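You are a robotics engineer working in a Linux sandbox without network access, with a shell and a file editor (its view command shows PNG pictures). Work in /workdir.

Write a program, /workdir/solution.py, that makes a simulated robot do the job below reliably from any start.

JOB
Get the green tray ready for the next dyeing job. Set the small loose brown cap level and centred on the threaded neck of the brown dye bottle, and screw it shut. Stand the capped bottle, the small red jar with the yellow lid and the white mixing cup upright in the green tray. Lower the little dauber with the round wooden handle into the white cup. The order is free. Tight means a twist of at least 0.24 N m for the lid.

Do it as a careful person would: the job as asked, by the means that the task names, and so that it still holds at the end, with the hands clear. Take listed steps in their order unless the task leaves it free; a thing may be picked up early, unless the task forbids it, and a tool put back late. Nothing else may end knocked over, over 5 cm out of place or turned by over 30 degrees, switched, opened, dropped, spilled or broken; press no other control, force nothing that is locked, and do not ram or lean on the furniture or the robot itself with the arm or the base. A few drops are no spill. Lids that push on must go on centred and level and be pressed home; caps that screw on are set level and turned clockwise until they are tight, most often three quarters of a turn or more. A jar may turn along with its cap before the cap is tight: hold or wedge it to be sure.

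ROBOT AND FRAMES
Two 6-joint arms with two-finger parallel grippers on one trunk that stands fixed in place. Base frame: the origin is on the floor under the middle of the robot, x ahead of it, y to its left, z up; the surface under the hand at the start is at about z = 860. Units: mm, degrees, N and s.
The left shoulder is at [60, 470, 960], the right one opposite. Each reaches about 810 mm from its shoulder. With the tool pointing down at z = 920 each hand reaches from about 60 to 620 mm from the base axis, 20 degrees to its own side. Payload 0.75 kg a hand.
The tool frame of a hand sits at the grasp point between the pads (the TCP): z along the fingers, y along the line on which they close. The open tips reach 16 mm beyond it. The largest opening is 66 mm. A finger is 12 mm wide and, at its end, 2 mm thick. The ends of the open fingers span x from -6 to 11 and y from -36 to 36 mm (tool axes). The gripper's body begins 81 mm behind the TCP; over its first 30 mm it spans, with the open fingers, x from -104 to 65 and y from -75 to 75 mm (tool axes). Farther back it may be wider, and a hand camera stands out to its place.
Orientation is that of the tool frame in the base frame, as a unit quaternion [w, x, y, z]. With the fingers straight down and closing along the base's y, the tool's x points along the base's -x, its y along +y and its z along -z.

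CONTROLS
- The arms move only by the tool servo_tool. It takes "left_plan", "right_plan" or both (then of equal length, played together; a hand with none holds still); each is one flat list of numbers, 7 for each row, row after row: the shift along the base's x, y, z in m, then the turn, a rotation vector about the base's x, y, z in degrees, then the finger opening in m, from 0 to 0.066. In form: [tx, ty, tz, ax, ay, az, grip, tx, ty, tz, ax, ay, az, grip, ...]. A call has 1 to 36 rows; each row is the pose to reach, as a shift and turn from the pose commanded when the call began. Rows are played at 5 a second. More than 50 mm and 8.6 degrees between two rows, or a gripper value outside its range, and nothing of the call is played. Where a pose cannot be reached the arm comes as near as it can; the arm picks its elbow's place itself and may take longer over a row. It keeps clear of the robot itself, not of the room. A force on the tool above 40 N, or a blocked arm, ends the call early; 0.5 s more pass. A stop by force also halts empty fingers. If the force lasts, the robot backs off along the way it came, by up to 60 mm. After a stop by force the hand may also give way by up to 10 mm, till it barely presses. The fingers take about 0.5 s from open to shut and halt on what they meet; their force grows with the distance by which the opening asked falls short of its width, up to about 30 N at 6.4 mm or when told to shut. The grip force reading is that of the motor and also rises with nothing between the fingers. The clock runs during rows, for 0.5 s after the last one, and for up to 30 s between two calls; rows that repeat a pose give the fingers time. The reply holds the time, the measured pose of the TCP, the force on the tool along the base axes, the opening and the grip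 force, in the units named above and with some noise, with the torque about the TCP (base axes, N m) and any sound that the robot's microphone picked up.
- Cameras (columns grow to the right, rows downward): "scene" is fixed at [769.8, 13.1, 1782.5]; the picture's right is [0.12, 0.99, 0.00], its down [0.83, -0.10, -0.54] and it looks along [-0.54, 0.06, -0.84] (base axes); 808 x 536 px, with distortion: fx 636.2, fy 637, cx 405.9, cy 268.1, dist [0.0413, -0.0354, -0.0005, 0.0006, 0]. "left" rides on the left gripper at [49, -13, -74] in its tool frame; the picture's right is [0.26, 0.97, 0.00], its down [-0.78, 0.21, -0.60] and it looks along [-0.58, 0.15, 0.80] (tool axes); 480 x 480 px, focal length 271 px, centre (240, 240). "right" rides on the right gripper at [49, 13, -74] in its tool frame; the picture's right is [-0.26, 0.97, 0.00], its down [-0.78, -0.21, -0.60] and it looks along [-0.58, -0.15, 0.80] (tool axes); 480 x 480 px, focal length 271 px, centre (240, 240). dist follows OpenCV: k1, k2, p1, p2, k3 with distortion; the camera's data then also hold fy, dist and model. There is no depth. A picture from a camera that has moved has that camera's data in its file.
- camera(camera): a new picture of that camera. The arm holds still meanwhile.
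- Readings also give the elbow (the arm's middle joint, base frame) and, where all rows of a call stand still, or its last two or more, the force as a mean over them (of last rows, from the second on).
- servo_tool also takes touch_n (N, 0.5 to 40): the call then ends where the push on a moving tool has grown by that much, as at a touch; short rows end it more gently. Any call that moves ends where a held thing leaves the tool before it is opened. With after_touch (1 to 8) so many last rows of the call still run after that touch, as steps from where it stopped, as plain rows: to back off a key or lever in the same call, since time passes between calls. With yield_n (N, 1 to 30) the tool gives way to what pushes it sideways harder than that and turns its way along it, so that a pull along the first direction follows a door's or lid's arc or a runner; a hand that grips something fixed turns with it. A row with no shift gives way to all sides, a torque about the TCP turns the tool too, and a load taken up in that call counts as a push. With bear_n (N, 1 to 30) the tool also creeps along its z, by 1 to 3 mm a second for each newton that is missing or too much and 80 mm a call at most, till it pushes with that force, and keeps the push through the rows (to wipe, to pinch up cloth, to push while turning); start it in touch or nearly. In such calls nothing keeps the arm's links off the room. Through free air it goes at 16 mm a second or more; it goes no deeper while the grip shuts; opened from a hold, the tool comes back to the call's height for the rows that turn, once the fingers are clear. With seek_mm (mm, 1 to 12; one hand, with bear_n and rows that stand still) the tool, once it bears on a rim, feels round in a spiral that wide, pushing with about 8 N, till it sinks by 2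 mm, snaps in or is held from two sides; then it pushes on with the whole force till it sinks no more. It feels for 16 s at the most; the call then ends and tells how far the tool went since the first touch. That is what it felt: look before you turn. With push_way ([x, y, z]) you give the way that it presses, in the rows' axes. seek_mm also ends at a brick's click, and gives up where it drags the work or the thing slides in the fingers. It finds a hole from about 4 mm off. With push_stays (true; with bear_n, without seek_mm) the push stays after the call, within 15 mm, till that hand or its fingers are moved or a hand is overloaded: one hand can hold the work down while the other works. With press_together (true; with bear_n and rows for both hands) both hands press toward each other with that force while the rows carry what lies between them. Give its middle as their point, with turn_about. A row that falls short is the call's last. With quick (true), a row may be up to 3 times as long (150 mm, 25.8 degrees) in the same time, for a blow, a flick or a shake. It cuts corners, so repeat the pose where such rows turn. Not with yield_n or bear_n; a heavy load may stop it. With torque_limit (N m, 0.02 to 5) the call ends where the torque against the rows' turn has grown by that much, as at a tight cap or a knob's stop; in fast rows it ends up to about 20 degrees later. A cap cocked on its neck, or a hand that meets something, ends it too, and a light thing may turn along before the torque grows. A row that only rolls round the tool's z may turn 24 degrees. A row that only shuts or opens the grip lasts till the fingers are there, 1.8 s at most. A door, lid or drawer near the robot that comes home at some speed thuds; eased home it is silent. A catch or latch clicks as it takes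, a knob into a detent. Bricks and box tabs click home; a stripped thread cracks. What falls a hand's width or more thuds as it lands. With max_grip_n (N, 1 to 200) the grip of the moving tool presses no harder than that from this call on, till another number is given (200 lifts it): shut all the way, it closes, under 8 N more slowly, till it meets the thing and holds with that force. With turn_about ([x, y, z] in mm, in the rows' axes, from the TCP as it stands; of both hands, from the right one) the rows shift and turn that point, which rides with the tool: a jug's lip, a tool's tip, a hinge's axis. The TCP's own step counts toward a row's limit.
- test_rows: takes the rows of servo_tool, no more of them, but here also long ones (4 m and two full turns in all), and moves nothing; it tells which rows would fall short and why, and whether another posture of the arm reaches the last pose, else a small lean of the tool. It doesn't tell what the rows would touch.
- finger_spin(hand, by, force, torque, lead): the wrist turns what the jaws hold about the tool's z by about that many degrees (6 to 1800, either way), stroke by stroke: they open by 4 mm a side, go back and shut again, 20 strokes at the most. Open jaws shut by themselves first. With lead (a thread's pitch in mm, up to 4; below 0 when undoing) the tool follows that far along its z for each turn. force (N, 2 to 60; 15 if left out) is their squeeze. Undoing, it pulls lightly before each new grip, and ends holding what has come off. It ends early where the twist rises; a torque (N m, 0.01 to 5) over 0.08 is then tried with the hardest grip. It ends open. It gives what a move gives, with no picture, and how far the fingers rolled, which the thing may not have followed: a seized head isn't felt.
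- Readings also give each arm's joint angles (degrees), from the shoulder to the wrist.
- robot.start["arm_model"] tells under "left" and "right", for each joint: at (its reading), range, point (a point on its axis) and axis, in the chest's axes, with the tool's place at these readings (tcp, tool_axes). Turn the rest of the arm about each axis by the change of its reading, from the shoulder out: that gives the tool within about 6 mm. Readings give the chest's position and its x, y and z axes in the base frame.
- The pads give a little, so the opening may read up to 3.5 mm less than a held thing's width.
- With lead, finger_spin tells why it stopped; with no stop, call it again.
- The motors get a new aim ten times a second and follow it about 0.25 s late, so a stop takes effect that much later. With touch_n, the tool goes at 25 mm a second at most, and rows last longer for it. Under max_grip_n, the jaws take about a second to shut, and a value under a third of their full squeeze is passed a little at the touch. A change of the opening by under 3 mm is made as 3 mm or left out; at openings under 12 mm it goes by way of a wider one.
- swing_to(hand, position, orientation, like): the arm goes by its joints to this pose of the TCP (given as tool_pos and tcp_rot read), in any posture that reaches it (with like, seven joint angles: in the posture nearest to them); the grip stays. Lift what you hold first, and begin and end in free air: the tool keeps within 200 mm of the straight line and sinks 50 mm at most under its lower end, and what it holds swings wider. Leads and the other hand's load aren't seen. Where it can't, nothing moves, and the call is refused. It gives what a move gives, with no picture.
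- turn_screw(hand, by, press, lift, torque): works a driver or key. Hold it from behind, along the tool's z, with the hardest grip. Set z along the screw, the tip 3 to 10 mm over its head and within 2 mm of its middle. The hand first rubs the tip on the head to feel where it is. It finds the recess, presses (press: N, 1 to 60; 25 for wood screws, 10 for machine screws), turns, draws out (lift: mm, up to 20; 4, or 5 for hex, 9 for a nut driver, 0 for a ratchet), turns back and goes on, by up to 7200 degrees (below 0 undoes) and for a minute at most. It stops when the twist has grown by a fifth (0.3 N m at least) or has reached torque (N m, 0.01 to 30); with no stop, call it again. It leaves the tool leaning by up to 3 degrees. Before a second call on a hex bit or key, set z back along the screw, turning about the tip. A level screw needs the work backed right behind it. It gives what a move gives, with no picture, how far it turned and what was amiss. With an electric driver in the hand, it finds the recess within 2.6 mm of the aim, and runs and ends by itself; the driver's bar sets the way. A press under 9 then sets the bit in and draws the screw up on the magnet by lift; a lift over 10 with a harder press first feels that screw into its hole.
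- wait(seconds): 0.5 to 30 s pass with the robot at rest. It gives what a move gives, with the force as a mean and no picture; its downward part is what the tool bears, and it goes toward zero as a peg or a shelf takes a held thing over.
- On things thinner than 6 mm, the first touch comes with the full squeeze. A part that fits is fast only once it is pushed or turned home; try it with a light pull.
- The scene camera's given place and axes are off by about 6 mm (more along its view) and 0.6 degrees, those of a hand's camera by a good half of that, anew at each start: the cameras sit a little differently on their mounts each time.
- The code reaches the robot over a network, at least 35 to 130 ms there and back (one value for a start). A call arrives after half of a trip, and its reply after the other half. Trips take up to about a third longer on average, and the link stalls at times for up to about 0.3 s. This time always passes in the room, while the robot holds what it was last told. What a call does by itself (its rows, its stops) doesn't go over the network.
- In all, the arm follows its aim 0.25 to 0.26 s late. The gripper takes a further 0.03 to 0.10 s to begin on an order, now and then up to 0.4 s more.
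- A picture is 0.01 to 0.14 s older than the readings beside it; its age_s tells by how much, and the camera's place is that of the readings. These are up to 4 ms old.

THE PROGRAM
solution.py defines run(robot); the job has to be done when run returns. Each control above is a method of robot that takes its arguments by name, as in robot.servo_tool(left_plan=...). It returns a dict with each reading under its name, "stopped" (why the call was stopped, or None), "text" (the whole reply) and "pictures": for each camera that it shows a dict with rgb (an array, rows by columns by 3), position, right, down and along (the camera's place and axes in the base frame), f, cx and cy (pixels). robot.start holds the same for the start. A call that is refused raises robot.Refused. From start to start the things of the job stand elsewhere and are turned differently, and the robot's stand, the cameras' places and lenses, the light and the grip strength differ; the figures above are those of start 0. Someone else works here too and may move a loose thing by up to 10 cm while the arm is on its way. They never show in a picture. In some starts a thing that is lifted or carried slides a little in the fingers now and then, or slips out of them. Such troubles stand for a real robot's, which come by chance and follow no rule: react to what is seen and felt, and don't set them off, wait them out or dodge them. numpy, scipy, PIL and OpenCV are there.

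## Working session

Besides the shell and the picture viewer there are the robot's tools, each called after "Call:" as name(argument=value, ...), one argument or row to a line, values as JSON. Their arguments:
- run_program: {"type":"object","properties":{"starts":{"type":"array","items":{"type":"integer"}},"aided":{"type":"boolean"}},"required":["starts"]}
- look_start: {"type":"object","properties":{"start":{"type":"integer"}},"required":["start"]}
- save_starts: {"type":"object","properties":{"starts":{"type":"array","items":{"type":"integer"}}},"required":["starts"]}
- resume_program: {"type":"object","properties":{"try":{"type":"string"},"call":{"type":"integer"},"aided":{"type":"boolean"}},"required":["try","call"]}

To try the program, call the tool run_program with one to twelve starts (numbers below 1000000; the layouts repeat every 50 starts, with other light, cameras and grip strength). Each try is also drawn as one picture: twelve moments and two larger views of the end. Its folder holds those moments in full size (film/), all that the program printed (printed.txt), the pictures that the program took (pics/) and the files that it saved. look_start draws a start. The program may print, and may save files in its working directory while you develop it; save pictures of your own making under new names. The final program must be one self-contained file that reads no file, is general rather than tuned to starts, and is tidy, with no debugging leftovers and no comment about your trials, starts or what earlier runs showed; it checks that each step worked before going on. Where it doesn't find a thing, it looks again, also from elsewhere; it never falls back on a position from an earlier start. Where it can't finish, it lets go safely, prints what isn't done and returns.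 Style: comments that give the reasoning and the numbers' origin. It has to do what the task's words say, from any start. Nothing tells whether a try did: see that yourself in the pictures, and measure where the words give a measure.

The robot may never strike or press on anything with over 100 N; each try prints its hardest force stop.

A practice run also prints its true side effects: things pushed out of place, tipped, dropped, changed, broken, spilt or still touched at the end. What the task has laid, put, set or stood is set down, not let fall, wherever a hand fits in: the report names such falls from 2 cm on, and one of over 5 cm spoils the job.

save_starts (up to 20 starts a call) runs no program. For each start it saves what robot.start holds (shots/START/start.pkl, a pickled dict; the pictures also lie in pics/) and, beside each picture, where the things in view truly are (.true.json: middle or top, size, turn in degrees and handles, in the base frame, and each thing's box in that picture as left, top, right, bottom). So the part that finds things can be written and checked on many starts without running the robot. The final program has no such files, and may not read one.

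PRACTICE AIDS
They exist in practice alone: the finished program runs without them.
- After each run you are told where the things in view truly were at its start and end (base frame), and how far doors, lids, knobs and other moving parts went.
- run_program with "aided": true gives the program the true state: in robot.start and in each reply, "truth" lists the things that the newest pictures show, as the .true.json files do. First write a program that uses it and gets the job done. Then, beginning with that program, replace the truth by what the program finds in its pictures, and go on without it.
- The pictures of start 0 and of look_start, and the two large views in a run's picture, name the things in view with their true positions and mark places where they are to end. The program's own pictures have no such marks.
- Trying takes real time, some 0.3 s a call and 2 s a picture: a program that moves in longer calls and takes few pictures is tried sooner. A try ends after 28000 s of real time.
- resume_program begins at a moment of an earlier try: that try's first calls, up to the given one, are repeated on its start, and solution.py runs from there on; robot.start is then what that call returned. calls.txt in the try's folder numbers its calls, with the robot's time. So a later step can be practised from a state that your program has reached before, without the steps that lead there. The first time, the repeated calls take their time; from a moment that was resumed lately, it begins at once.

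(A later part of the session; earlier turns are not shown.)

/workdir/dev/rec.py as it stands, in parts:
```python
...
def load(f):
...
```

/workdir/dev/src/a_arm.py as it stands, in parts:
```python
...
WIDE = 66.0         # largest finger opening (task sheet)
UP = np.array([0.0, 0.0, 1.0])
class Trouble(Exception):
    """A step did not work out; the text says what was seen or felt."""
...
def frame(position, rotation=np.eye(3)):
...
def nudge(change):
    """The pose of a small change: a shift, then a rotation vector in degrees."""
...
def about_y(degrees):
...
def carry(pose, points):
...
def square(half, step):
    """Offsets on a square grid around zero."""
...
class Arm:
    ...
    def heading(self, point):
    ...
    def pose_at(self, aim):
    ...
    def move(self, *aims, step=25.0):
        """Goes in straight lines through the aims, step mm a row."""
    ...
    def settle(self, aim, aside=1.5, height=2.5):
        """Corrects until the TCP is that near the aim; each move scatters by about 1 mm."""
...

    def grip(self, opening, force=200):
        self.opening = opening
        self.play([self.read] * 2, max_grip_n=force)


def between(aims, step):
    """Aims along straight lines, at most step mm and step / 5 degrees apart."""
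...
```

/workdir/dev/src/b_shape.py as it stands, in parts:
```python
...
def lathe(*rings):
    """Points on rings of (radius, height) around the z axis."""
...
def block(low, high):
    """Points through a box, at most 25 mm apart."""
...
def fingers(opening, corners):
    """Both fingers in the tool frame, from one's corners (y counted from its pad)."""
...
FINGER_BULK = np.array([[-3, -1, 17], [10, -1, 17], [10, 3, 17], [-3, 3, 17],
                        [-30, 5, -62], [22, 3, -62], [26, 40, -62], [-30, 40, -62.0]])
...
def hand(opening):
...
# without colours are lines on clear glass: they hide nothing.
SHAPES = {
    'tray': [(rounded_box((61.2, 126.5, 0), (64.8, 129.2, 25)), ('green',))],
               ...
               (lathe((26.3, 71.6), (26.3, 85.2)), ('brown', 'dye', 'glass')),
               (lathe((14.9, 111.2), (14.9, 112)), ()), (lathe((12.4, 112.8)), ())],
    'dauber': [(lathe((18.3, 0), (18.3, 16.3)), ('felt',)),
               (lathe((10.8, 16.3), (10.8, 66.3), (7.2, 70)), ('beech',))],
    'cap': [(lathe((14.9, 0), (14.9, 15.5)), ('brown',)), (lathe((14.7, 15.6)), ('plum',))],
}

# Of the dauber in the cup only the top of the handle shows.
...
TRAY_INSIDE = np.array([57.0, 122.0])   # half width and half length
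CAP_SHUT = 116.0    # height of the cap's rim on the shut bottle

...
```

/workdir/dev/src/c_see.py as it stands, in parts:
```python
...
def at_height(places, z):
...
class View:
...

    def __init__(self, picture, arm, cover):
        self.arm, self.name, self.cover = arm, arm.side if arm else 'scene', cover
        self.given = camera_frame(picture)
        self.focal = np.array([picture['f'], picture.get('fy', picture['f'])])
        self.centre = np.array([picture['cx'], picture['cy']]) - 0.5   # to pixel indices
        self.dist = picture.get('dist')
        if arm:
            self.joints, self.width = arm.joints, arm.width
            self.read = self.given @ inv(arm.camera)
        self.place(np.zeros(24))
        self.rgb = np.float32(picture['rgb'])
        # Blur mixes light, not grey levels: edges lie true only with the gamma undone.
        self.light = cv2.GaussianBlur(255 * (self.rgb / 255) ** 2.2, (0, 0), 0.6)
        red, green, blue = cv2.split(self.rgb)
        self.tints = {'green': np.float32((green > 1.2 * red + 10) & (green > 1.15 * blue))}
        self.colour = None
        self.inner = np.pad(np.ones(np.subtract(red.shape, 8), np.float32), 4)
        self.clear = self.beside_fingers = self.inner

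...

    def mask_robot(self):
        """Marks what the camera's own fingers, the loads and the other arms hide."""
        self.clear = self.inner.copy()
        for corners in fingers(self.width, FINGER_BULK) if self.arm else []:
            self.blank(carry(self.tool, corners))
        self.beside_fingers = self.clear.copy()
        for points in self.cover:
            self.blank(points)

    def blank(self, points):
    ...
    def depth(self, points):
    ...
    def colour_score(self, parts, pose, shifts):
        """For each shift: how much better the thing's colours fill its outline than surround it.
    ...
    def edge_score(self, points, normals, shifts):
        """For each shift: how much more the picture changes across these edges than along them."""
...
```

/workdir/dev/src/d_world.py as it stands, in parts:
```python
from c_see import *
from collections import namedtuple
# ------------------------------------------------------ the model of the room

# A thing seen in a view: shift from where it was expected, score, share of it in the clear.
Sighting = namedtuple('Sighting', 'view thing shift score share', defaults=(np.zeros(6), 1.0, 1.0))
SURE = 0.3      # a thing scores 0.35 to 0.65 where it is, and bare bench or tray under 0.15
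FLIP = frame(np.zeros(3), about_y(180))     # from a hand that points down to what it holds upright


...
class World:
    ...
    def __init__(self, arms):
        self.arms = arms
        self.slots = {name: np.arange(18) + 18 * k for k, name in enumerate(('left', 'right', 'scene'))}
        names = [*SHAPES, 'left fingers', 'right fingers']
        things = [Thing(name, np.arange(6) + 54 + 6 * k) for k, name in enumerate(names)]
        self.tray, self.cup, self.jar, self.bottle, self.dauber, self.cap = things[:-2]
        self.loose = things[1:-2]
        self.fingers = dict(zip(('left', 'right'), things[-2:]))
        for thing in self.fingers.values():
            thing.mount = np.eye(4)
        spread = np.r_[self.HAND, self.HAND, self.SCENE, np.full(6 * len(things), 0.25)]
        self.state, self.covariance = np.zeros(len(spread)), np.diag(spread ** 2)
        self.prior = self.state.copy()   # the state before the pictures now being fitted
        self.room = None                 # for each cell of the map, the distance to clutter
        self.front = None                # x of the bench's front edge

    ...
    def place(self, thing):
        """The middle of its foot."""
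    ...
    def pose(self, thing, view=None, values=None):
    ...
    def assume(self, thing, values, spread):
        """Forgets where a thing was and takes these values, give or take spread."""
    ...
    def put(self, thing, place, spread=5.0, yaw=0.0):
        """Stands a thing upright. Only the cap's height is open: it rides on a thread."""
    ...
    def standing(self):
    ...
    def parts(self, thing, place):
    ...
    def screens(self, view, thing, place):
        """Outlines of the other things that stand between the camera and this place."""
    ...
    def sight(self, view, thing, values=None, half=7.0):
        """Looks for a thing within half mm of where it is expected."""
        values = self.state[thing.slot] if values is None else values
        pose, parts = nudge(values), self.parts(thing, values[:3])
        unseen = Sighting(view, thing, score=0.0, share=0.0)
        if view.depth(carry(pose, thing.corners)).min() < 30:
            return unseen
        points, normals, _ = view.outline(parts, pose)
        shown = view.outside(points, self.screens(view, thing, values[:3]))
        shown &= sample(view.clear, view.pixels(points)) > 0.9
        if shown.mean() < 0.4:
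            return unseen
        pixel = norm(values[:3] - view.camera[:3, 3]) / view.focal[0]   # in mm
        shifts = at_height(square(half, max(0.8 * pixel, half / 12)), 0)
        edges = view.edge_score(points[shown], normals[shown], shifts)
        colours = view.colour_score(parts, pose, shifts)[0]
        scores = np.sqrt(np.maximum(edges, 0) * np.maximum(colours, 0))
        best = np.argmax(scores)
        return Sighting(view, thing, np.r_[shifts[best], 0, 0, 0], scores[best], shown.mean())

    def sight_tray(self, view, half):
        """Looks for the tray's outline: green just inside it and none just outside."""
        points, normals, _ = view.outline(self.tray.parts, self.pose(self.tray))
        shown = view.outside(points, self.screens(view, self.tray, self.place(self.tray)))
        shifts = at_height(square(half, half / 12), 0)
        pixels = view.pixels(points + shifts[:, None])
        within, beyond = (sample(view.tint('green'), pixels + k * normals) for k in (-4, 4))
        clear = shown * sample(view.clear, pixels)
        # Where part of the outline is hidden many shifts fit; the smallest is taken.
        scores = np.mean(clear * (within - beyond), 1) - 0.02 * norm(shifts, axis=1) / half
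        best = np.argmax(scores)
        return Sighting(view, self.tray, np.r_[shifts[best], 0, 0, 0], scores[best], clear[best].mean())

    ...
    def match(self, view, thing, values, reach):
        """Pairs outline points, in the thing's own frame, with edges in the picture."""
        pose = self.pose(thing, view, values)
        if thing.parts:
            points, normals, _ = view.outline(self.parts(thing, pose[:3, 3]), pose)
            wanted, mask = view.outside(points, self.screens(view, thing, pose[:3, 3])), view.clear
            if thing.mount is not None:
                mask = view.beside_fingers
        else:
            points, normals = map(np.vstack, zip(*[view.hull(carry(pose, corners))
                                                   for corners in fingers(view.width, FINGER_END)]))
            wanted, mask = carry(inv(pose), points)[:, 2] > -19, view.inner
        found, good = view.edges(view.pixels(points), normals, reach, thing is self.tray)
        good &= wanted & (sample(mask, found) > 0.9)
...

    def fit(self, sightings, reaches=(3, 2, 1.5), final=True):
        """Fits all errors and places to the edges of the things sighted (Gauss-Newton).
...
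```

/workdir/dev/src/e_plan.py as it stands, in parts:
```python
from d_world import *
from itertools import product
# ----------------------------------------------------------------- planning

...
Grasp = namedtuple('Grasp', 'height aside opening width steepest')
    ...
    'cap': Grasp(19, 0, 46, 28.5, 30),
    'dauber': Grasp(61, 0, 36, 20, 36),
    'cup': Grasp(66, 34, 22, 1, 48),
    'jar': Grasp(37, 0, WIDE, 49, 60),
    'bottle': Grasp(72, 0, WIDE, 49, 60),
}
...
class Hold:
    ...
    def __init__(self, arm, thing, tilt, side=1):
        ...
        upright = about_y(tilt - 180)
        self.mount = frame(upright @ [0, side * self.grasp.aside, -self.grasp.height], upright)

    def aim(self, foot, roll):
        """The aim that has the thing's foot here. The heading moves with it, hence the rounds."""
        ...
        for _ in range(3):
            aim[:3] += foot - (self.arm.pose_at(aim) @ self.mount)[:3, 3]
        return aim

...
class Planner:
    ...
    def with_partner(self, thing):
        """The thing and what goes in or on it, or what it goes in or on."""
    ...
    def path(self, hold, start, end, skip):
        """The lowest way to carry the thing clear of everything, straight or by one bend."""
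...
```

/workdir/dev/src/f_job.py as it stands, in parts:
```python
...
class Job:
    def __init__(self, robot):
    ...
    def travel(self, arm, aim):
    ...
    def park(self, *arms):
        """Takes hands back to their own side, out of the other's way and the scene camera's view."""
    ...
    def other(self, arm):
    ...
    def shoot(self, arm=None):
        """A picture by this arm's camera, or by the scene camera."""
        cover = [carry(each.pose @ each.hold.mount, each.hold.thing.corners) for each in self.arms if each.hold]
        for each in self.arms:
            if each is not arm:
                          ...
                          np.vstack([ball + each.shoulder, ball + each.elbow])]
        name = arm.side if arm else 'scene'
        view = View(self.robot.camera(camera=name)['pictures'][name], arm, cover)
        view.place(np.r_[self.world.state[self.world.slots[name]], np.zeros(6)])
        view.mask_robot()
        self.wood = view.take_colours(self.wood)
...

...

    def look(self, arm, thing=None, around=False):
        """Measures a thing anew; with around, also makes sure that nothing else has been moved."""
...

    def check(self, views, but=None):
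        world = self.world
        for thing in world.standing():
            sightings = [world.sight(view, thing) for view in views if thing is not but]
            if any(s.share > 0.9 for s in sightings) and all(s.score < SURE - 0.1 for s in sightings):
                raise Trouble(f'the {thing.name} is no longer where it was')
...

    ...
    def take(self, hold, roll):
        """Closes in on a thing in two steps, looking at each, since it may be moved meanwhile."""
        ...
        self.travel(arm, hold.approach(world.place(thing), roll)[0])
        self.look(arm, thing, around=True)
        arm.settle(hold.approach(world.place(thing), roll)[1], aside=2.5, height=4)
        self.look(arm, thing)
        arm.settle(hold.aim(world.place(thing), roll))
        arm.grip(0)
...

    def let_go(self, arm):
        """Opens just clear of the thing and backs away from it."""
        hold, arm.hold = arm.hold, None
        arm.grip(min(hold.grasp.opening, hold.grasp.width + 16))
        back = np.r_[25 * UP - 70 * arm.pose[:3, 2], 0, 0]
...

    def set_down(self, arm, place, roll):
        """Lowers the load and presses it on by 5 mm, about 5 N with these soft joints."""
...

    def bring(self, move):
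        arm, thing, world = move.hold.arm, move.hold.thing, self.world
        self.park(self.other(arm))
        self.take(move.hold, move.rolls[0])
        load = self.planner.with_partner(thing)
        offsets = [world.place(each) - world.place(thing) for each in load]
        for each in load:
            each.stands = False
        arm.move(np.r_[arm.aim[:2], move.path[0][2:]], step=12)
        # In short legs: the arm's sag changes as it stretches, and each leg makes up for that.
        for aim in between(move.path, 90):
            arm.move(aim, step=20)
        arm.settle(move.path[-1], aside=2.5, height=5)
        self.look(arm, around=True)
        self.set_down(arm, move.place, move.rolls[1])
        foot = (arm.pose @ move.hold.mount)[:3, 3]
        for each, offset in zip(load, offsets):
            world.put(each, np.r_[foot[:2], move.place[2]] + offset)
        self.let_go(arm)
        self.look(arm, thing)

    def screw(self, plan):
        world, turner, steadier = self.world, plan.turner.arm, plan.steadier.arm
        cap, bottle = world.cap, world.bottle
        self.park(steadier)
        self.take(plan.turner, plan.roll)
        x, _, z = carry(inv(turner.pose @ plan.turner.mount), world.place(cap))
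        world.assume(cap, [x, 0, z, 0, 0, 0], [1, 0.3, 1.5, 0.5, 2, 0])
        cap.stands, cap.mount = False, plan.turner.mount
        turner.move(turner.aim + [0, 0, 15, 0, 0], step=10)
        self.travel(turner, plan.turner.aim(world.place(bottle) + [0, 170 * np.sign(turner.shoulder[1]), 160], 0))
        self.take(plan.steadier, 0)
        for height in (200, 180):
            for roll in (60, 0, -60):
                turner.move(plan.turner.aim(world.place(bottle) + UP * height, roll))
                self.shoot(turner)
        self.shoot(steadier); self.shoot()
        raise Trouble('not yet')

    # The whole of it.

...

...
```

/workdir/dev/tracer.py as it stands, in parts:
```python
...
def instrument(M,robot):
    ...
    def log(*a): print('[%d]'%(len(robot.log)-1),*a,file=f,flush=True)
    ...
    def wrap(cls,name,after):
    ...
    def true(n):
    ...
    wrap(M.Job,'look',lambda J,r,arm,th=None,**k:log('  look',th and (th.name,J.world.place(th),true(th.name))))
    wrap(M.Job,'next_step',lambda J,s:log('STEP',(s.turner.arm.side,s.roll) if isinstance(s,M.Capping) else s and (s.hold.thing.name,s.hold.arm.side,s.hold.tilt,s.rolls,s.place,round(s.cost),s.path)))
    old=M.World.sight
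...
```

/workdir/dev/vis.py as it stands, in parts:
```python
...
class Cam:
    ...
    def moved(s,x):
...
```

Call:
run_program(
  starts=[7,0],
  aided=true,
)

```text
start 7: the program ran to its end; ended at 233 s after 115 calls; force stops 0; side effects: dye bottle is still touched; dye bottle/cap is still touched; picture: runs/014_start7/film.png
truly, at the start (base frame, mm): leather dye bottle middle [310.0, 148.0, 924.0], turned 47.0 degrees; finished work tray top [455.0, -48.0, 863.0], turned 90.0 degrees; shoe cream jar middle [370.0, 237.0, 890.0], turned 139.0 degrees; mixing cup middle [429.0, -241.0, 898.0], turned -67.0 degrees; polish dauber middle [300.0, -25.0, 895.0], turned -98.0 degrees; lid middle [310.0, 52.0, 868.0], turned 90.0 degrees; finished work tray middle [455.0, -48.0, 872.0], turned 90.0 degrees; open polish tin middle [580.0, 82.0, 867.0], turned -90.0 degrees; polish tin middle [570.0, -118.0, 872.0], turned -61.0 degrees; polish tin middle [570.0, -203.0, 872.0], turned -25.0 degrees; brush drawer middle [435.0, -253.0, 740.0], slid to 0.0 (shut 0.0, open 336.0); polish drawer middle [435.0, 216.0, 740.0], slid to 0.0 (shut 0.0, open 336.0)
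truly, at the end (base frame, mm): leather dye bottle middle [307.0, 149.0, 924.0], turned 49.0 degrees; finished work tray top [455.0, -48.0, 863.0], turned 90.0 degrees; shoe cream jar middle [455.0, 32.0, 894.0], turned 128.0 degrees; mixing cup middle [456.0, -129.0, 902.0], turned -50.0 degrees; polish dauber middle [457.0, -127.0, 903.0], turned -112.0 degrees; lid middle [310.0, 155.0, 1045.0], turned 87.0 degrees; polish drawer middle [435.0, 216.0, 740.0], slid to 0.0 (shut 0.0, open 336.0); finished work tray middle [455.0, -48.0, 872.0], turned 90.0 degrees; open polish tin middle [580.0, 82.0, 867.0], turned -90.0 degrees; dye drawer middle [435.0, 216.0, 625.0], slid to 0.0 (shut 0.0, open 336.0); polish tin middle [570.0, -118.0, 872.0], turned -61.0 degrees; button pack middle [720.0, 22.0, 863.0], turned -91.0 degrees; faded bag flap middle [700.0, 360.0, 862.0], turned -90.0 degrees; polish tin middle [570.0, -203.0, 872.0], turned -25.0 degrees
truly, parts that move: brush drawer slides from 0 (shut) to 336 (open) mm: 0 at the start, 0 to 0 on the way, 0 at the end; polish drawer slides from 0 (shut) to 336 (open) mm: 0 at the start, 0 to 0 on the way, 0 at the end; sealer timer dial turns from 0 (shut) to 180 (open) degrees: 0 at the start, 0 to 0 on the way, 0 at the end; sealer arm turns from 0 (shut) to 38 (open) degrees: -0 at the start, -0 to -0 on the way, -0 at the end; dye drawer slides from 0 (shut) to 336 (open) mm: 0 at the start, 0 to 0 on the way, 0 at the end
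not yet

start 0: the program ran to its end; ended at 106 s after 45 calls; force stops 1, the hardest at 40 N; side effects: cream jar is still touched; picture: runs/014_start0/film.png
truly, at the start (base frame, mm): leather dye bottle middle [355.0, 27.0, 924.0], turned -163.0 degrees; finished work tray top [405.0, -159.0, 863.0], turned 90.0 degrees; shoe cream jar middle [382.0, 179.0, 890.0], turned -92.0 degrees; mixing cup middle [264.0, -266.0, 898.0], turned 52.0 degrees; polish dauber middle [293.0, -118.0, 895.0], turned -147.0 degrees; finished work tray middle [405.0, -159.0, 872.0], turned 90.0 degrees; polish tin middle [520.0, -314.0, 872.0], turned -25.0 degrees; polish tin middle [520.0, -229.0, 872.0], turned -61.0 degrees; lid middle [260.0, -59.0, 868.0], turned 90.0 degrees; dusty shoe middle [551.0, 620.0, 902.0], turned -86.0 degrees; buckle drawer middle [385.0, 535.0, 740.0], slid to 0.0 (shut 0.0, open 336.0)
truly, at the end (base frame, mm): leather dye bottle middle [355.0, 27.0, 924.0], turned -163.0 degrees; finished work tray top [405.0, -159.0, 863.0], turned 90.0 degrees; shoe cream jar middle [270.0, 14.0, 890.0], turned -112.0 degrees; mixing cup middle [264.0, -266.0, 898.0], turned 52.0 degrees; polish dauber middle [293.0, -118.0, 895.0], turned -147.0 degrees; lid middle [260.0, -59.0, 868.0], turned 90.0 degrees; finished work tray middle [405.0, -159.0, 872.0], turned 90.0 degrees; open polish tin middle [530.0, -29.0, 867.0], turned -90.0 degrees; polish tin middle [520.0, -229.0, 872.0], turned -61.0 degrees; polish tin middle [520.0, -314.0, 872.0], turned -25.0 degrees; faded bag flap middle [650.0, 210.0, 862.0], turned -90.0 degrees; button pack middle [670.0, -184.0, 863.0], turned -92.0 degrees
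truly, parts that move: buckle drawer slides from 0 (shut) to 336 (open) mm: 0 at the start, 0 to 0 on the way, 0 at the end; brush drawer slides from 0 (shut) to 336 (open) mm: 0 at the start, 0 to 0 on the way, 0 at the end; polish drawer slides from 0 (shut) to 336 (open) mm: 0 at the start, 0 to 0 on the way, 0 at the end; sealer timer dial turns from 0 (shut) to 180 (open) degrees: 0 at the start, 0 to 0 on the way, 0 at the end
the left arm was stopped: stopped in row 6 (left hand): the force on the tool passed its limit at 40 N (the readings are from after the stop); the commanded pose is now the measured one
```

```bash
cd /workdir && cut -c1-200 runs/014_start7/log.txt | tail -n +7; echo; cut -c1-250 runs/014_start0/log.txt | tail -n +7; python3 dev/mont.py 4 400 $(ls runs/014_start7/pics/*.png | tail -8)
```

```text
[25] STEP ('jar', 'left', 30, (0, 0), array([454.5,  30.6, 863. ]), 8, [array([369.9, 235. , 942. ,  30. ,   0. ]), array([504.6, 171. , 942. ,  30. ,   0. ]), array([454.5,  30.6, 942. ,  30. ,   0. 
[28]   look ('jar', array([370.5, 234.6, 860. ]), array([370., 237., 890.]))
[29]   settle left [356.6 245.2 939.8  30.    0. ] miss [-1.9  0.6 -1.4 -0.3 -0.1] F [-5.2  6.6 -4.7]
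[30]   look ('jar', array([371.1, 234.4, 860. ]), array([370., 237., 890.]))
[33]   settle left [371.1 234.4 897.   30.    0. ] miss [ 0.5  0.6 -0.2  0.  -0.3] F [ 2.  -0.6  0.5]
[34]   grip left (0,) 49.1 [371.8 234.7 897.   30.2  -0.1]
[39]   settle left [454.5  30.6 942.   30.    0. ] miss [-0.3  0.4 -1.5 -0.2  0.1] F [-10.5  11.5  -3.8]
[41]   look None
[42]   settle left [454.5  30.6 910.   30.    0. ] miss [-2.  -0.5 -0.1  0.  -0.3] F [-7.7  8.3 -3.3]
[44]   grip left (65,) 65.1 [455.6  28.8 900.7  30.7   0.2]
[46]   look ('jar', array([455.9,  28.8, 863. ]), array([455.,  32., 894.]))
[46] STEP ('cup', 'right', 12, (0, 0), array([ 454.6, -125.4,  863. ]), 4, [array([ 444.2, -272. ,  977. ,   12. ,    0. ]), array([ 459.8, -212.2,  977. ,   12. ,    0. ]), array([ 475.3, -152.5,  97
[50]   look ('cup', array([ 428.4, -242. ,  860. ]), array([ 429., -241.,  898.]))
[51]   settle right [ 437.5 -275.5  972.7   12.     0. ] miss [-0.7 -0.6 -1.  -0.2 -0.1] F [-2.5 -1.3 -1.9]
[52]   look ('cup', array([ 428.2, -241.9,  860. ]), array([ 429., -241.,  898.]))
[53]   settle right [ 443.8 -272.1  926.    12.     0. ] miss [-1.4  0.1  0.9  0.2  0.1] F [-5.  -1.6 -2.7]
[54]   grip right (0,) 4.0 [ 442.7 -271.8  927.4   12.2    0.4]
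[57]   settle right [ 475.3 -152.5  977.    12.     0. ] miss [ 1.4 -0.8 -0.1  0.4 -0.3] F [3.4 1.  2.3]
[59]   look None
[60]   settle right [ 475.3 -152.5  939.    12.     0. ] miss [-0.7 -0.7 -0.4 -0.4  0. ] F [-1.3 -1.1 -0.4]
[62]   grip right (17,) 16.8 [ 477.8 -152.1  931.3   13.    -0.1]
[64]   look ('cup', array([ 459.2, -127.8,  863. ]), array([ 460., -127.,  902.]))
[64] STEP ('dauber', 'right', 12, (0, 0), array([ 459.2, -127.8,  870. ]), 6, [array([ 299.9,  -26.2, 1021. ,   12. ,    0. ]), array([ 379.6,  -77. , 1021. ,   12. ,    0. ]), array([ 459.2, -127.8, 
[67]   look ('dauber', array([299.4, -25.8, 860. ]), array([300., -25., 895.]))
[68]   settle right [295.9 -32.2 967.7  12.    0. ] miss [-0.2 -1.3  0.9 -0.1 -0. ] F [0.8 0.  0.4]
[69]   look ('dauber', array([299.3, -25.8, 860. ]), array([300., -25., 895.]))
[70]   settle right [299.3 -25.8 921.   12.    0. ] miss [-0.6  0.1 -0.1  0.1  0.2] F [0.6 0.2 0.5]
[71]   grip right (0,) 19.3 [298.8 -25.8 920.8  12.1   0.2]
[76]   settle right [ 459.2 -127.8 1021.    12.     0. ] miss [ 0.6 -0.5  0.1  0.1 -0.1] F [-5.2 -3.4 -2.5]
[78]   look None
[79]   settle right [ 459.2 -127.8  941.    12.     0. ] miss [-0.5 -1.6  0.4  0.1 -0.3] F [ 0.7 -0.3  0.2]
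[81]   grip right (36,) 33.4 [ 459.5 -127.5  931.5   12.8    0.2]
[83]   look ('dauber', array([ 455.7, -128.3,  870. ]), array([ 457., -127.,  903.]))
[83] STEP ('left', -60)
[87]   look ('cap', array([310. ,  50.1, 860. ]), array([310.,  52., 868.]))
[88]   settle left [310.   50.1 926.5   0.  -60. ] miss [-0.8 -0.6 -1.7  0.1 -0.1] F [ 0.4  1.  -0.1]
[89]   look ('cap', array([310. ,  50.2, 860. ]), array([310.,  52., 868.]))
[91]   settle left [310.   50.2 879.    0.  -60. ] miss [-0.7 -0.8 -0.2  0.  -0.3] F [-6.7 10.4 -1.5]
[92]   grip left (0,) 28.6 [309.2  48.9 879.    0.2 -60.3]
[97]   look ('bottle', array([308.8, 147.6, 860. ]), array([310., 148., 924.]))
[98]   settle right [296.  115.9 951.8  78.    0. ] miss [ 0.6 -1.4 -3.6 -0.5 -0. ] F [-2.2 -7.5  0.4]
[99]   look ('bottle', array([310. , 152.9, 860. ]), array([310., 148., 924.]))
[100]   settle right [310.  152.9 932.   78.    0. ] miss [-0.6 -0.4 -1.3 -0.   0.1] F [-2.1 -6.   1.8]
[101]   grip right (0,) 45.6 [309.7 152.6 930.9  78.    0. ]

[25] STEP ('jar', 'left', 36, (0, 0), array([270.,  20., 860.]), 4, [array([384.2, 178.2, 909. ,  36. ,   0. ]), array([286.6, 128.4, 909. ,  36. ,   0. ]), array([270.,  20., 909.,  36.,   0.])])
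[28]   look ('jar', array([384.1, 178.1, 860. ]), array([382., 179., 890.]))
[29]   settle left [368.8 191.9 937.8  36.    0. ] miss [ 0.2  0.9  0.7  0.4 -0.3] F [-1.4  3.4 -2.5]
[30]   look ('jar', array([384.3, 178.6, 860. ]), array([382., 179., 890.]))
[31]   settle left [384.3 178.6 897.   36.    0. ] miss [-1.3  0.1 -1.  -0.4 -0.1] F [-1.5  3.2 -3.5]
[32]   grip left (0,) 50.8 [382.5 178.4 896.2  35.5  -0.1]
[37]   settle left [270.  20. 909.  36.   0.] miss [ 1.8 -0.7  2.3  0.4  0.6] F [0.  3.5 4.8]
[39]   look None
[44]   settle left [270.  20. 907.  36.   0.] miss [ 1.  -1.2  4.   0.6 -0.1] F [ 4.5  1.3 15.1]
```

View /workdir/dev/v.png

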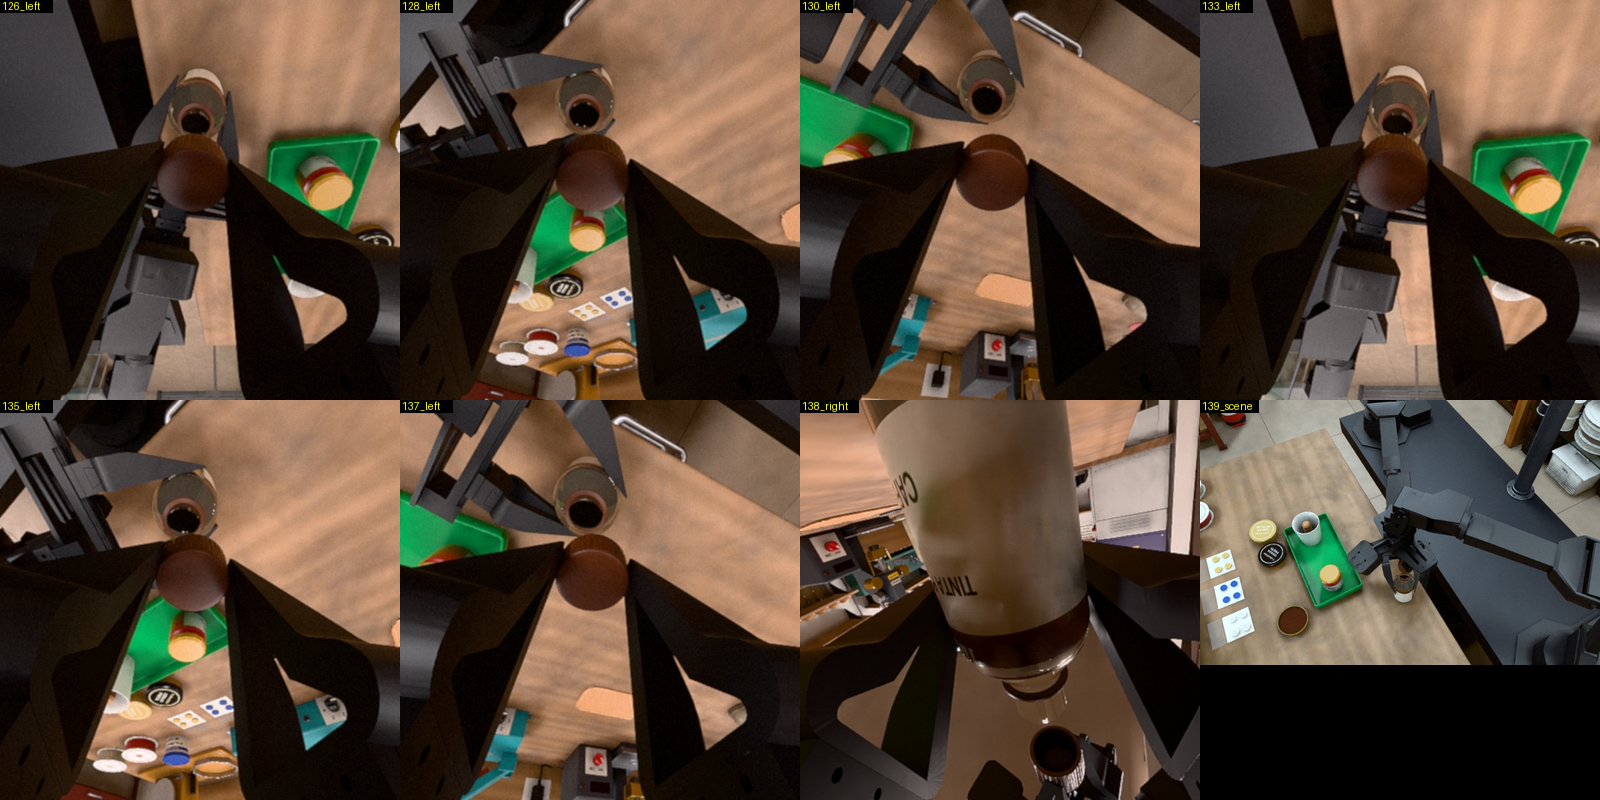

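```bash
cd /workdir/dev && cat > dump.py <<'E'
import sys; from rec import *
np.set_printoptions(precision=1,suppress=True,linewidth=200)
L=load(f'/workdir/runs/{sys.argv[1]}/log.pkl'); a,b=int(sys.argv[2]),int(sys.argv[3]); name=sys.argv[4] if len(sys.argv)>4 else None
for i in range(a,min(b+1,len(L))):
    n,k,r=L[i]; t=[(x['centre'],x.get('tilt'),x.get('yaw')) for x in r.get('truth') or [] if NAMES.get(x['name'])==name and 'centre' in x and x['centre'][0]<620]
    h='left' if 'left_plan' in k or k.get('hand')=='left' else 'right'
    if n=='camera': print(i,'cam',k['camera'],t)
    else: print(i,h[0],'t%.1f'%r['time_s'],r[h+'_tool_pos'],'w',r[h+'_width'],'F',r[h+'_ft_force'],'M',r[h+'_moment'],t,(r['stopped'] or '')[:90],[l for l in r['text'].split('\n') if 'sound' in l or 'heard' in l] or '')
E
python3 dump.py 014_start0 31 45 jar; cd ..; python3 dev/mont.py 3 400 $(ls runs/014_start0/pics/*.png | tail -3)
```

```text
31 l t86.4 [380.5, 179.9, 893.1] w 66.0 F [-1.5, 3.2, -3.5] M [-0.3, -0.21, 0.05] [([382.0, 179.0, 890.0], 0, -92.0)]  
32 l t88.1 [380.0, 179.6, 893.3] w 50.8 F [-1.7, 3.1, 0.0] M [-0.37, -0.29, 0.04] [([381.0, 178.0, 890.0], 0, -92.0)]  
33 l t89.7 [379.7, 179.3, 903.9] w 50.8 F [1.4, -2.7, -0.9] M [0.18, 0.15, -0.05] [([381.0, 178.0, 901.0], 0, -92.0)]  
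34 l t91.5 [336.2, 155.7, 908.5] w 50.5 F [5.6, -4.6, -1.7] M [0.11, 0.09, -0.01] [([338.0, 153.0, 890.0], 0, -97.0)]  
35 l t93.3 [283.6, 129.3, 908.0] w 50.5 F [1.8, -3.6, 1.2] M [0.29, -0.03, -0.03] [([285.0, 125.0, 890.0], 0, -104.0)]  
36 l t95.1 [278.2, 77.6, 907.5] w 50.5 F [-1.1, 4.0, 1.4] M [-0.23, -0.36, -0.03] [([279.0, 73.0, 890.0], 0, -109.0)]  
37 l t96.9 [270.0, 21.3, 907.1] w 50.5 F [0.0, 3.5, 4.8] M [0.1, -0.33, 0.0] [([271.0, 17.0, 890.0], 0, -114.0)]  
38 cam left [([271.0, 17.0, 890.0], 0, -114.0)]
39 cam scene [([271.0, 17.0, 890.0], 0, -114.0)]
40 l t98.7 [269.9, 20.8, 907.0] w 50.5 F [-0.6, 3.9, 6.4] M [-0.13, -0.61, 0.06] [([270.0, 16.0, 890.0], 0, -113.0)]  
41 l t100.2 [270.0, 20.8, 907.0] w 50.5 F [4.0, -0.3, 7.7] M [-0.19, -0.37, 0.0] [([270.0, 16.0, 890.0], 0, -113.0)]  
42 l t101.6 [269.6, 20.8, 906.9] w 50.5 F [3.2, 4.8, 8.3] M [-0.45, -0.63, -0.06] [([270.0, 16.0, 890.0], 0, -113.0)]  
43 l t103.0 [269.5, 20.8, 906.9] w 50.5 F [1.6, 1.2, 12.1] M [-0.31, -0.96, -0.01] [([270.0, 16.0, 890.0], 0, -113.0)]  
44 l t104.5 [269.3, 20.8, 906.8] w 50.5 F [4.5, 1.3, 15.1] M [-0.32, -0.47, -0.14] [([270.0, 16.0, 890.0], 0, -113.0)]  
45 l t106.1 [269.2, 18.5, 906.0] w 50.5 F [-2.9, 4.3, -2.7] M [-0.42, -0.25, -0.01] [([270.0, 14.0, 890.0], 0, -112.0)] stopped in row 6 (left hand): the force on the tool passed its limit at 40 N (the readings 
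```

View /workdir/dev/v.png

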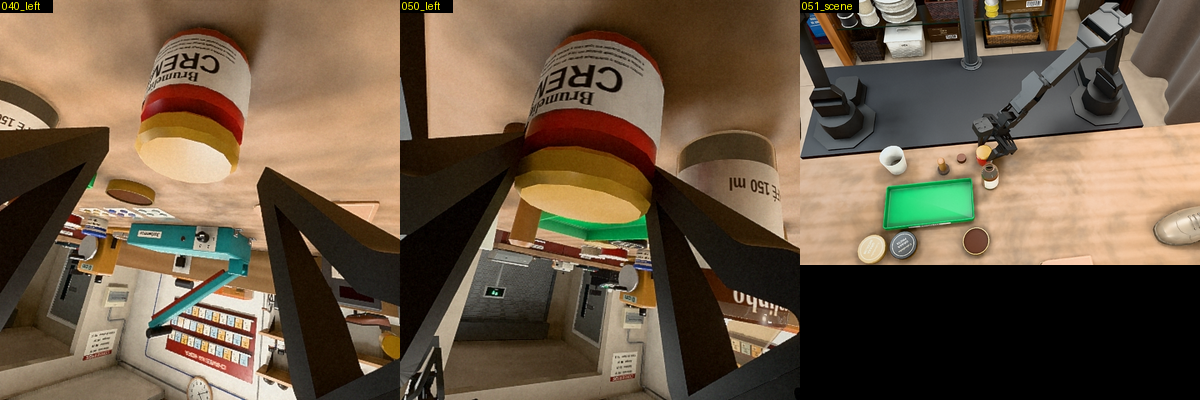

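```bash
cd /workdir/dev && python3 - <<'E'
def edit(p,*pairs):
    s=open(p).read()
    for a,b in pairs:
        assert a in s,(p,a)
        s=s.replace(a,b)
    open(p,'w').write(s)
edit('src/c_see.py',
 ("self.clear = self.beside_fingers = self.inner","self.clear = self.inner"),
 ("""    def __init__(self, picture, arm, cover):
        self.arm, self.name, self.cover = arm, arm.side if arm else 'scene', cover
""","""    def __init__(self, picture, arm):
        self.arm, self.name = arm, arm.side if arm else 'scene'
"""),
 ('''    def mask_robot(self):
        """Marks what the camera's own fingers, the loads and the other arms hide."""
        self.clear = self.inner.copy()
        for corners in fingers(self.width, FINGER_BULK) if self.arm else []:
            self.blank(carry(self.tool, corners))
        self.beside_fingers = self.clear.copy()
        for points in self.cover:
            self.blank(points)
''','''    def mask_robot(self, arms):
        """Marks what is hidden: by a hand camera's own fingers, or by both arms for the scene camera."""
        self.clear = self.inner.copy()
        for corners in fingers(self.width, FINGER_BULK) if self.arm else []:
            self.blank(carry(self.tool, corners))
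        for arm in [] if self.arm else arms:
            link = block((-45, -45, -45), (45, 45, 45))
            self.blank(carry(arm.pose, hand(arm.width)))
            for end in (arm.shoulder, carry(arm.pose, -arm.links[2] * UP)):
                self.blank(np.vstack([link + arm.elbow, link + end]))
'''))
edit('src/b_shape.py',
 ("""               (lathe((14.9, 111.2), (14.9, 112)), ()), (lathe((12.4, 112.8)), ())],
""","""               *COLLAR],
"""),
 ("SHAPES = {","COLLAR = [(lathe((14.9, 111.2), (14.9, 112)), ()), (lathe((12.4, 112.8)), ())]\nSHAPES = {"),
 ("(lathe((14.7, 15.6)), ('plum',))],\n","(lathe((14.7, 15.6)), ('plum',))],\n    'neck': COLLAR,\n"),
 ("CAP_SHUT =","NECK_TOP = 128.0\nCAP_SHUT ="))
edit('src/d_world.py',
 ("self.dauber, self.cap = things[:-2]\n        self.loose = things[1:-2]","self.dauber, self.cap, self.neck = things[:-2]\n        self.loose = things[1:-3]"),
 ("FLIP = frame(np.zeros(3), about_y(180))     # from a hand that points down to what it holds upright\n",""),
 ("""            if thing.mount is not None:
                mask = view.beside_fingers
""",""),
 ("""        \"\"\"Looks for a thing within half mm of where it is expected.\"\"\"""","""        \"\"\"Looks for a thing within half mm of where it is expected.

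        A standing thing can shift along the bench, a held one along the pads.
        \"\"\""""),
 ("pose, parts = nudge(values), self.parts(thing, values[:3])","pose = self.pose(thing, view, values)\n        place, parts = pose[:3, 3], self.parts(thing, pose[:3, 3])"),
 ("self.screens(view, thing, values[:3]))\n        shown &=","self.screens(view, thing, place))\n        shown &="),
 ("if view.depth(carry(pose, thing.corners)).min() < 30:","if view.depth(carry(pose, thing.corners)).min() < 15:"),
 ("""        pixel = norm(values[:3] - view.camera[:3, 3]) / view.focal[0]   # in mm
        shifts = at_height(square(half, max(0.8 * pixel, half / 12)), 0)
        edges = view.edge_score(points[shown], normals[shown], shifts)
        colours = view.colour_score(parts, pose, shifts)[0]
""","""        pixel = norm(place - view.camera[:3, 3]) / view.focal[0]   # in mm
        shifts = moves = at_height(square(half, max(0.8 * pixel, half / 12)), 0)
        if thing.mount is not None:
            shifts = shifts[:, [0, 2, 1]]
            moves = shifts @ (view.tool @ thing.mount)[:3, :3].T
        edges = view.edge_score(points[shown], normals[shown], moves)
        colours = view.colour_score(parts, pose, moves)[0]
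"""),
 ("    def sight_tray(self","""    def find_load(self, view, hold):
        \"\"\"Measures how a thing sits in the fingers; it may have slid down or swung about the pads.\"\"\"
        thing, options = hold.thing, []
        thing.stands, thing.mount = False, hold.mount
        pads = -hold.mount[:3, 3] @ hold.mount[:3, :3]
        for drop, swing in [(0, 0), *product((0, 14, 28), range(-18, 19, 6))]:
            values = np.r_[pads - about_y(swing) @ (pads + drop * UP), 0, swing, 0]
            sighting = self.sight(view, thing, values)
            options.append((sighting.score - abs(swing) / 500, values + sighting.shift))
            if options[0][0] > 0.45 and norm(options[0][1]) < 4:
                break
        score, values = max(options, key=lambda option: option[0])
        self.assume(thing, values, [3, 0.3 + hold.grasp.aside / 7, 3, 0.5 + hold.grasp.aside / 7, 3, 0])
        if score > SURE - 0.1:
            self.fit([Sighting(view, thing)], (4, 3, 2))
        return score

    def sight_tray(self"""),
 ("from collections import namedtuple\n","from collections import namedtuple\nfrom itertools import product\n"))
edit('src/e_plan.py',
 ("from itertools import product\n",""),
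 ("Grasp(61, 0, 36, 20, 36)","Grasp(63, 0, 32, 20, 36)"),("Grasp(66, 34, 22, 1, 48)","Grasp(62, 33, 22, 3.5, 48)"),
 ("Grasp(37, 0, WIDE, 49, 60)","Grasp(33, 0, WIDE, 49.5, 60)"),("Grasp(72, 0, WIDE, 49, 60)","Grasp(70, 0, WIDE, 48, 60)"),
 ("""        self.mount = frame(upright @ [0, side * self.grasp.aside, -self.grasp.height], upright)
""","""        self.mount = frame(upright @ [0, side * self.grasp.aside, -self.grasp.height], upright)
        self.foot = self.mount[:3, 3]   # in the tool's frame; measured anew while it is carried
"""),
 ("aim[:3] += foot - (self.arm.pose_at(aim) @ self.mount)[:3, 3]","aim[:3] += foot - carry(self.arm.pose_at(aim), self.foot)"))
edit('src/a_arm.py',
 ("    def grip(self","""    def lower(self, aim, step=4.0):
        \"\"\"Goes down step by step till the tool lags by 5 mm, or is at the aim.

        The joints are springs of 1 to 3 N/mm, so that lag is a gentle push; it
        tells of a touch more surely than the force, which is full of friction.
        \"\"\"
        lag = 0.0
        for _ in range(20):
            height = self.aim[2]
            if height < aim[2] + 1 or lag > 5:
                break
            self.move(np.r_[aim[:2], height - step, aim[3:]], step=step / 2)
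            lag = max(0.0, lag + step - (height - self.aim[2]) - 0.5)

    def grip(self"""))
s=open('src/f_job.py').read()
i=s.index("        cover = [carry(each.pose"); j=s.index("        name = arm.side if arm else 'scene'")
s=s[:i]+s[j:]
s=s.replace("['pictures'][name], arm, cover)","['pictures'][name], arm)").replace("view.mask_robot()","view.mask_robot(self.arms)")
i=s.index("    def look(self"); j=s.index("    def check(self")
s=s[:i]+'''    def look(self, arm, thing, measure=True):
        """Makes sure that a thing stands where it is thought to, and measures its place anew."""
        view = self.shoot(arm)
        sighting = self.world.sight(view, thing)
        if sighting.score < SURE - 0.05 or not measure and norm(sighting.shift) > 6.5:
            raise Trouble(f'the {thing.name} is not seen where it should be')
        if measure:
            self.shift(thing, self.world.place(thing))
            self.world.fit([sighting])
        return view

    def look_at_load(self, arm):
        hold, view = arm.hold, self.shoot(arm)
        if self.world.find_load(view, hold) < SURE - 0.1:
            raise Trouble(f'the {hold.thing.name} is not seen in the hand')
        hold.foot = carry(hold.mount, self.world.place(hold.thing))
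        return view

'''+s[j:]
s=s.replace('''    def check(self, views, but=None):
        world = self.world
        for thing in world.standing():
            sightings = [world.sight(view, thing) for view in views if thing is not but]
''','''    def check(self, view):
        """Makes sure, by a hand's picture and the scene camera, that nothing has been moved."""
        world, views = self.world, [view, self.shoot()]
        for each, arm in product(views, self.arms):
            if arm.hold:
                each.blank(carry(arm.pose, carry(arm.hold.mount, arm.hold.thing.corners) - arm.hold.mount[:3, 3] + arm.hold.foot))
        for thing in world.standing():
            sightings = [world.sight(view, thing) for view in views]
''')
s=s.replace("self.look(arm, thing, around=True)","self.check(self.look(arm, thing))").replace("""        self.look(arm, thing)
        arm.settle(hold.aim""","""        self.look(arm, thing, measure=False)
        arm.settle(hold.aim""")
s=s.replace("arm.grip(min(hold.grasp.opening, hold.grasp.width + 16))","arm.grip(hold.grasp.opening)")
i=s.index("    def set_down(self"); j=s.index("    # The whole of it")
s=s[:i]+'''    def bring(self, move):
        hold, world = move.hold, self.world
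        arm, thing = hold.arm, hold.thing
        self.park(self.other(arm))
        self.take(hold, move.rolls[0])
        load = self.planner.with_partner(thing)
        offsets = [world.place(each) - world.place(thing) for each in load]
        for each in load:
            each.stands = False
        arm.move(np.r_[arm.aim[:2], move.path[0][2:]], step=12)
        # In short legs: each makes up for the arm's changing sag and for any slide in the fingers.
        planned = hold.foot
        for aim in between(move.path, 70):
            self.look_at_load(arm)
            aim = hold.aim(carry(arm.pose_at(aim), planned), aim[4])
            if arm.aim[2] < aim[2] - 6:
                arm.move(np.r_[arm.aim[:2], aim[2], arm.aim[3:]], step=12)
            arm.move(aim, step=20)
        self.check(self.look_at_load(arm))
        aim = hold.aim(move.place, move.rolls[1])
        if arm.aim[2] > aim[2] + 24:
            arm.settle(np.r_[aim[:2], arm.aim[2], aim[3:]], aside=2.5, height=5)
            arm.move(aim + [0, 0, 12, 0, 0], step=12)
        arm.lower(aim - [0, 0, 12, 0, 0])
        foot = carry(arm.pose, hold.foot)
        for each, offset in zip(load, offsets):
            world.put(each, np.r_[foot[:2], move.place[2]] + offset)
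        self.let_go(arm)
        self.look(arm, thing)

    def screw(self, plan):
        world, turner, steadier = self.world, plan.turner.arm, plan.steadier.arm
        self.park(steadier)
        self.take(plan.turner, plan.roll)
        world.cap.stands = False
        turner.move(turner.aim + [0, 0, 15, 0, 0], step=10)
        self.travel(turner, plan.turner.aim(world.place(world.bottle) + [0, 170 * np.sign(turner.shoulder[1]), 160], 0))
        self.take(plan.steadier, 0)
        # The roll at which the turning hand's camera, its lowest part, is farthest from the other hand.
        away = turner.heading(turner.aim * 0 + np.r_[world.place(world.bottle), 0, 0]) - steadier.heading(world.place(world.bottle))
        middle = (away + 360) % 360 - 180
        self.seat(plan.turner, middle)
        raise Trouble('not yet')

    def find_neck(self, hold, middle):
        """Measures the neck and the cap in the same pictures, from three sides, so most errors cancel."""
        world, arm, views = self.world, hold.arm, []
        for roll in (middle + 90, middle, middle - 90):
            arm.move(hold.aim(world.place(world.bottle) + UP * (NECK_TOP + 60), roll))
            views.append(self.shoot(arm))
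        if world.find_load(views[-1], hold) < SURE - 0.1:
            raise Trouble('the cap is not seen in the hand')
        sightings = [world.sight(view, world.bottle) for view in views]
        if max(sighting.score for sighting in sightings) < SURE - 0.05:
            raise Trouble('the bottle is not seen under the cap')
        shift = np.average([sighting.shift for sighting in sightings], 0, [sighting.score for sighting in sightings])
        world.assume(world.neck, np.r_[world.place(world.bottle), 0, 0, 0] + shift, [3, 3, 1.5, 0, 0, 0])
        world.fit([Sighting(view, world.neck) for view in views], (4, 3, 2, 1.5))
        hold.foot = carry(hold.mount, world.place(world.cap))
        return world.place(world.neck) + UP * NECK_TOP

    def seat(self, hold, middle):
        arm = hold.arm
        mouth = self.find_neck(hold, middle)
        aim = hold.aim(mouth, middle - 90)
        arm.move(aim + [0, 0, 12, 0, 0], step=12)
        arm.settle(aim + [0, 0, 4, 0, 0], aside=0.5, height=1.5)
        arm.lower(aim - [0, 0, 14, 0, 0], step=3)
        self.shoot(arm); self.shoot(self.other(arm))

'''+s[j:]
open('src/f_job.py','w').write(s)
edit('tracer.py',("    wrap(M.Job,'next_step'","""    wrap(M.World,'find_load',lambda W,r,v,h:log('  load',h.thing.name,round(r,2),W.state[h.thing.slot]))
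    wrap(M.Arm,'lower',lambda a,r,aim,**k:log('  lower',a.aim-aim,'F',a.force))
    wrap(M.Job,'find_neck',lambda J,r,*a:log('  neck',np.round(r,2).tolist(),'cap',np.round(J.world.state[J.world.cap.slot],2).tolist(),true('bottle')))
    wrap(M.Job,'next_step'"""),(",round(s.cost),s.path)",",round(s.cost),s.path[0][2])"))
E
python3 replay.py 014_start0 | tail -3
```

```text
[25] STEP ('jar', 'left', 36, (0, 0), array([270.,  20., 860.]), 4, np.float64(905.0000912948597))
[27]   look ('jar', array([384.1, 178.1, 860. ]), array([382., 179., 890.]))
```

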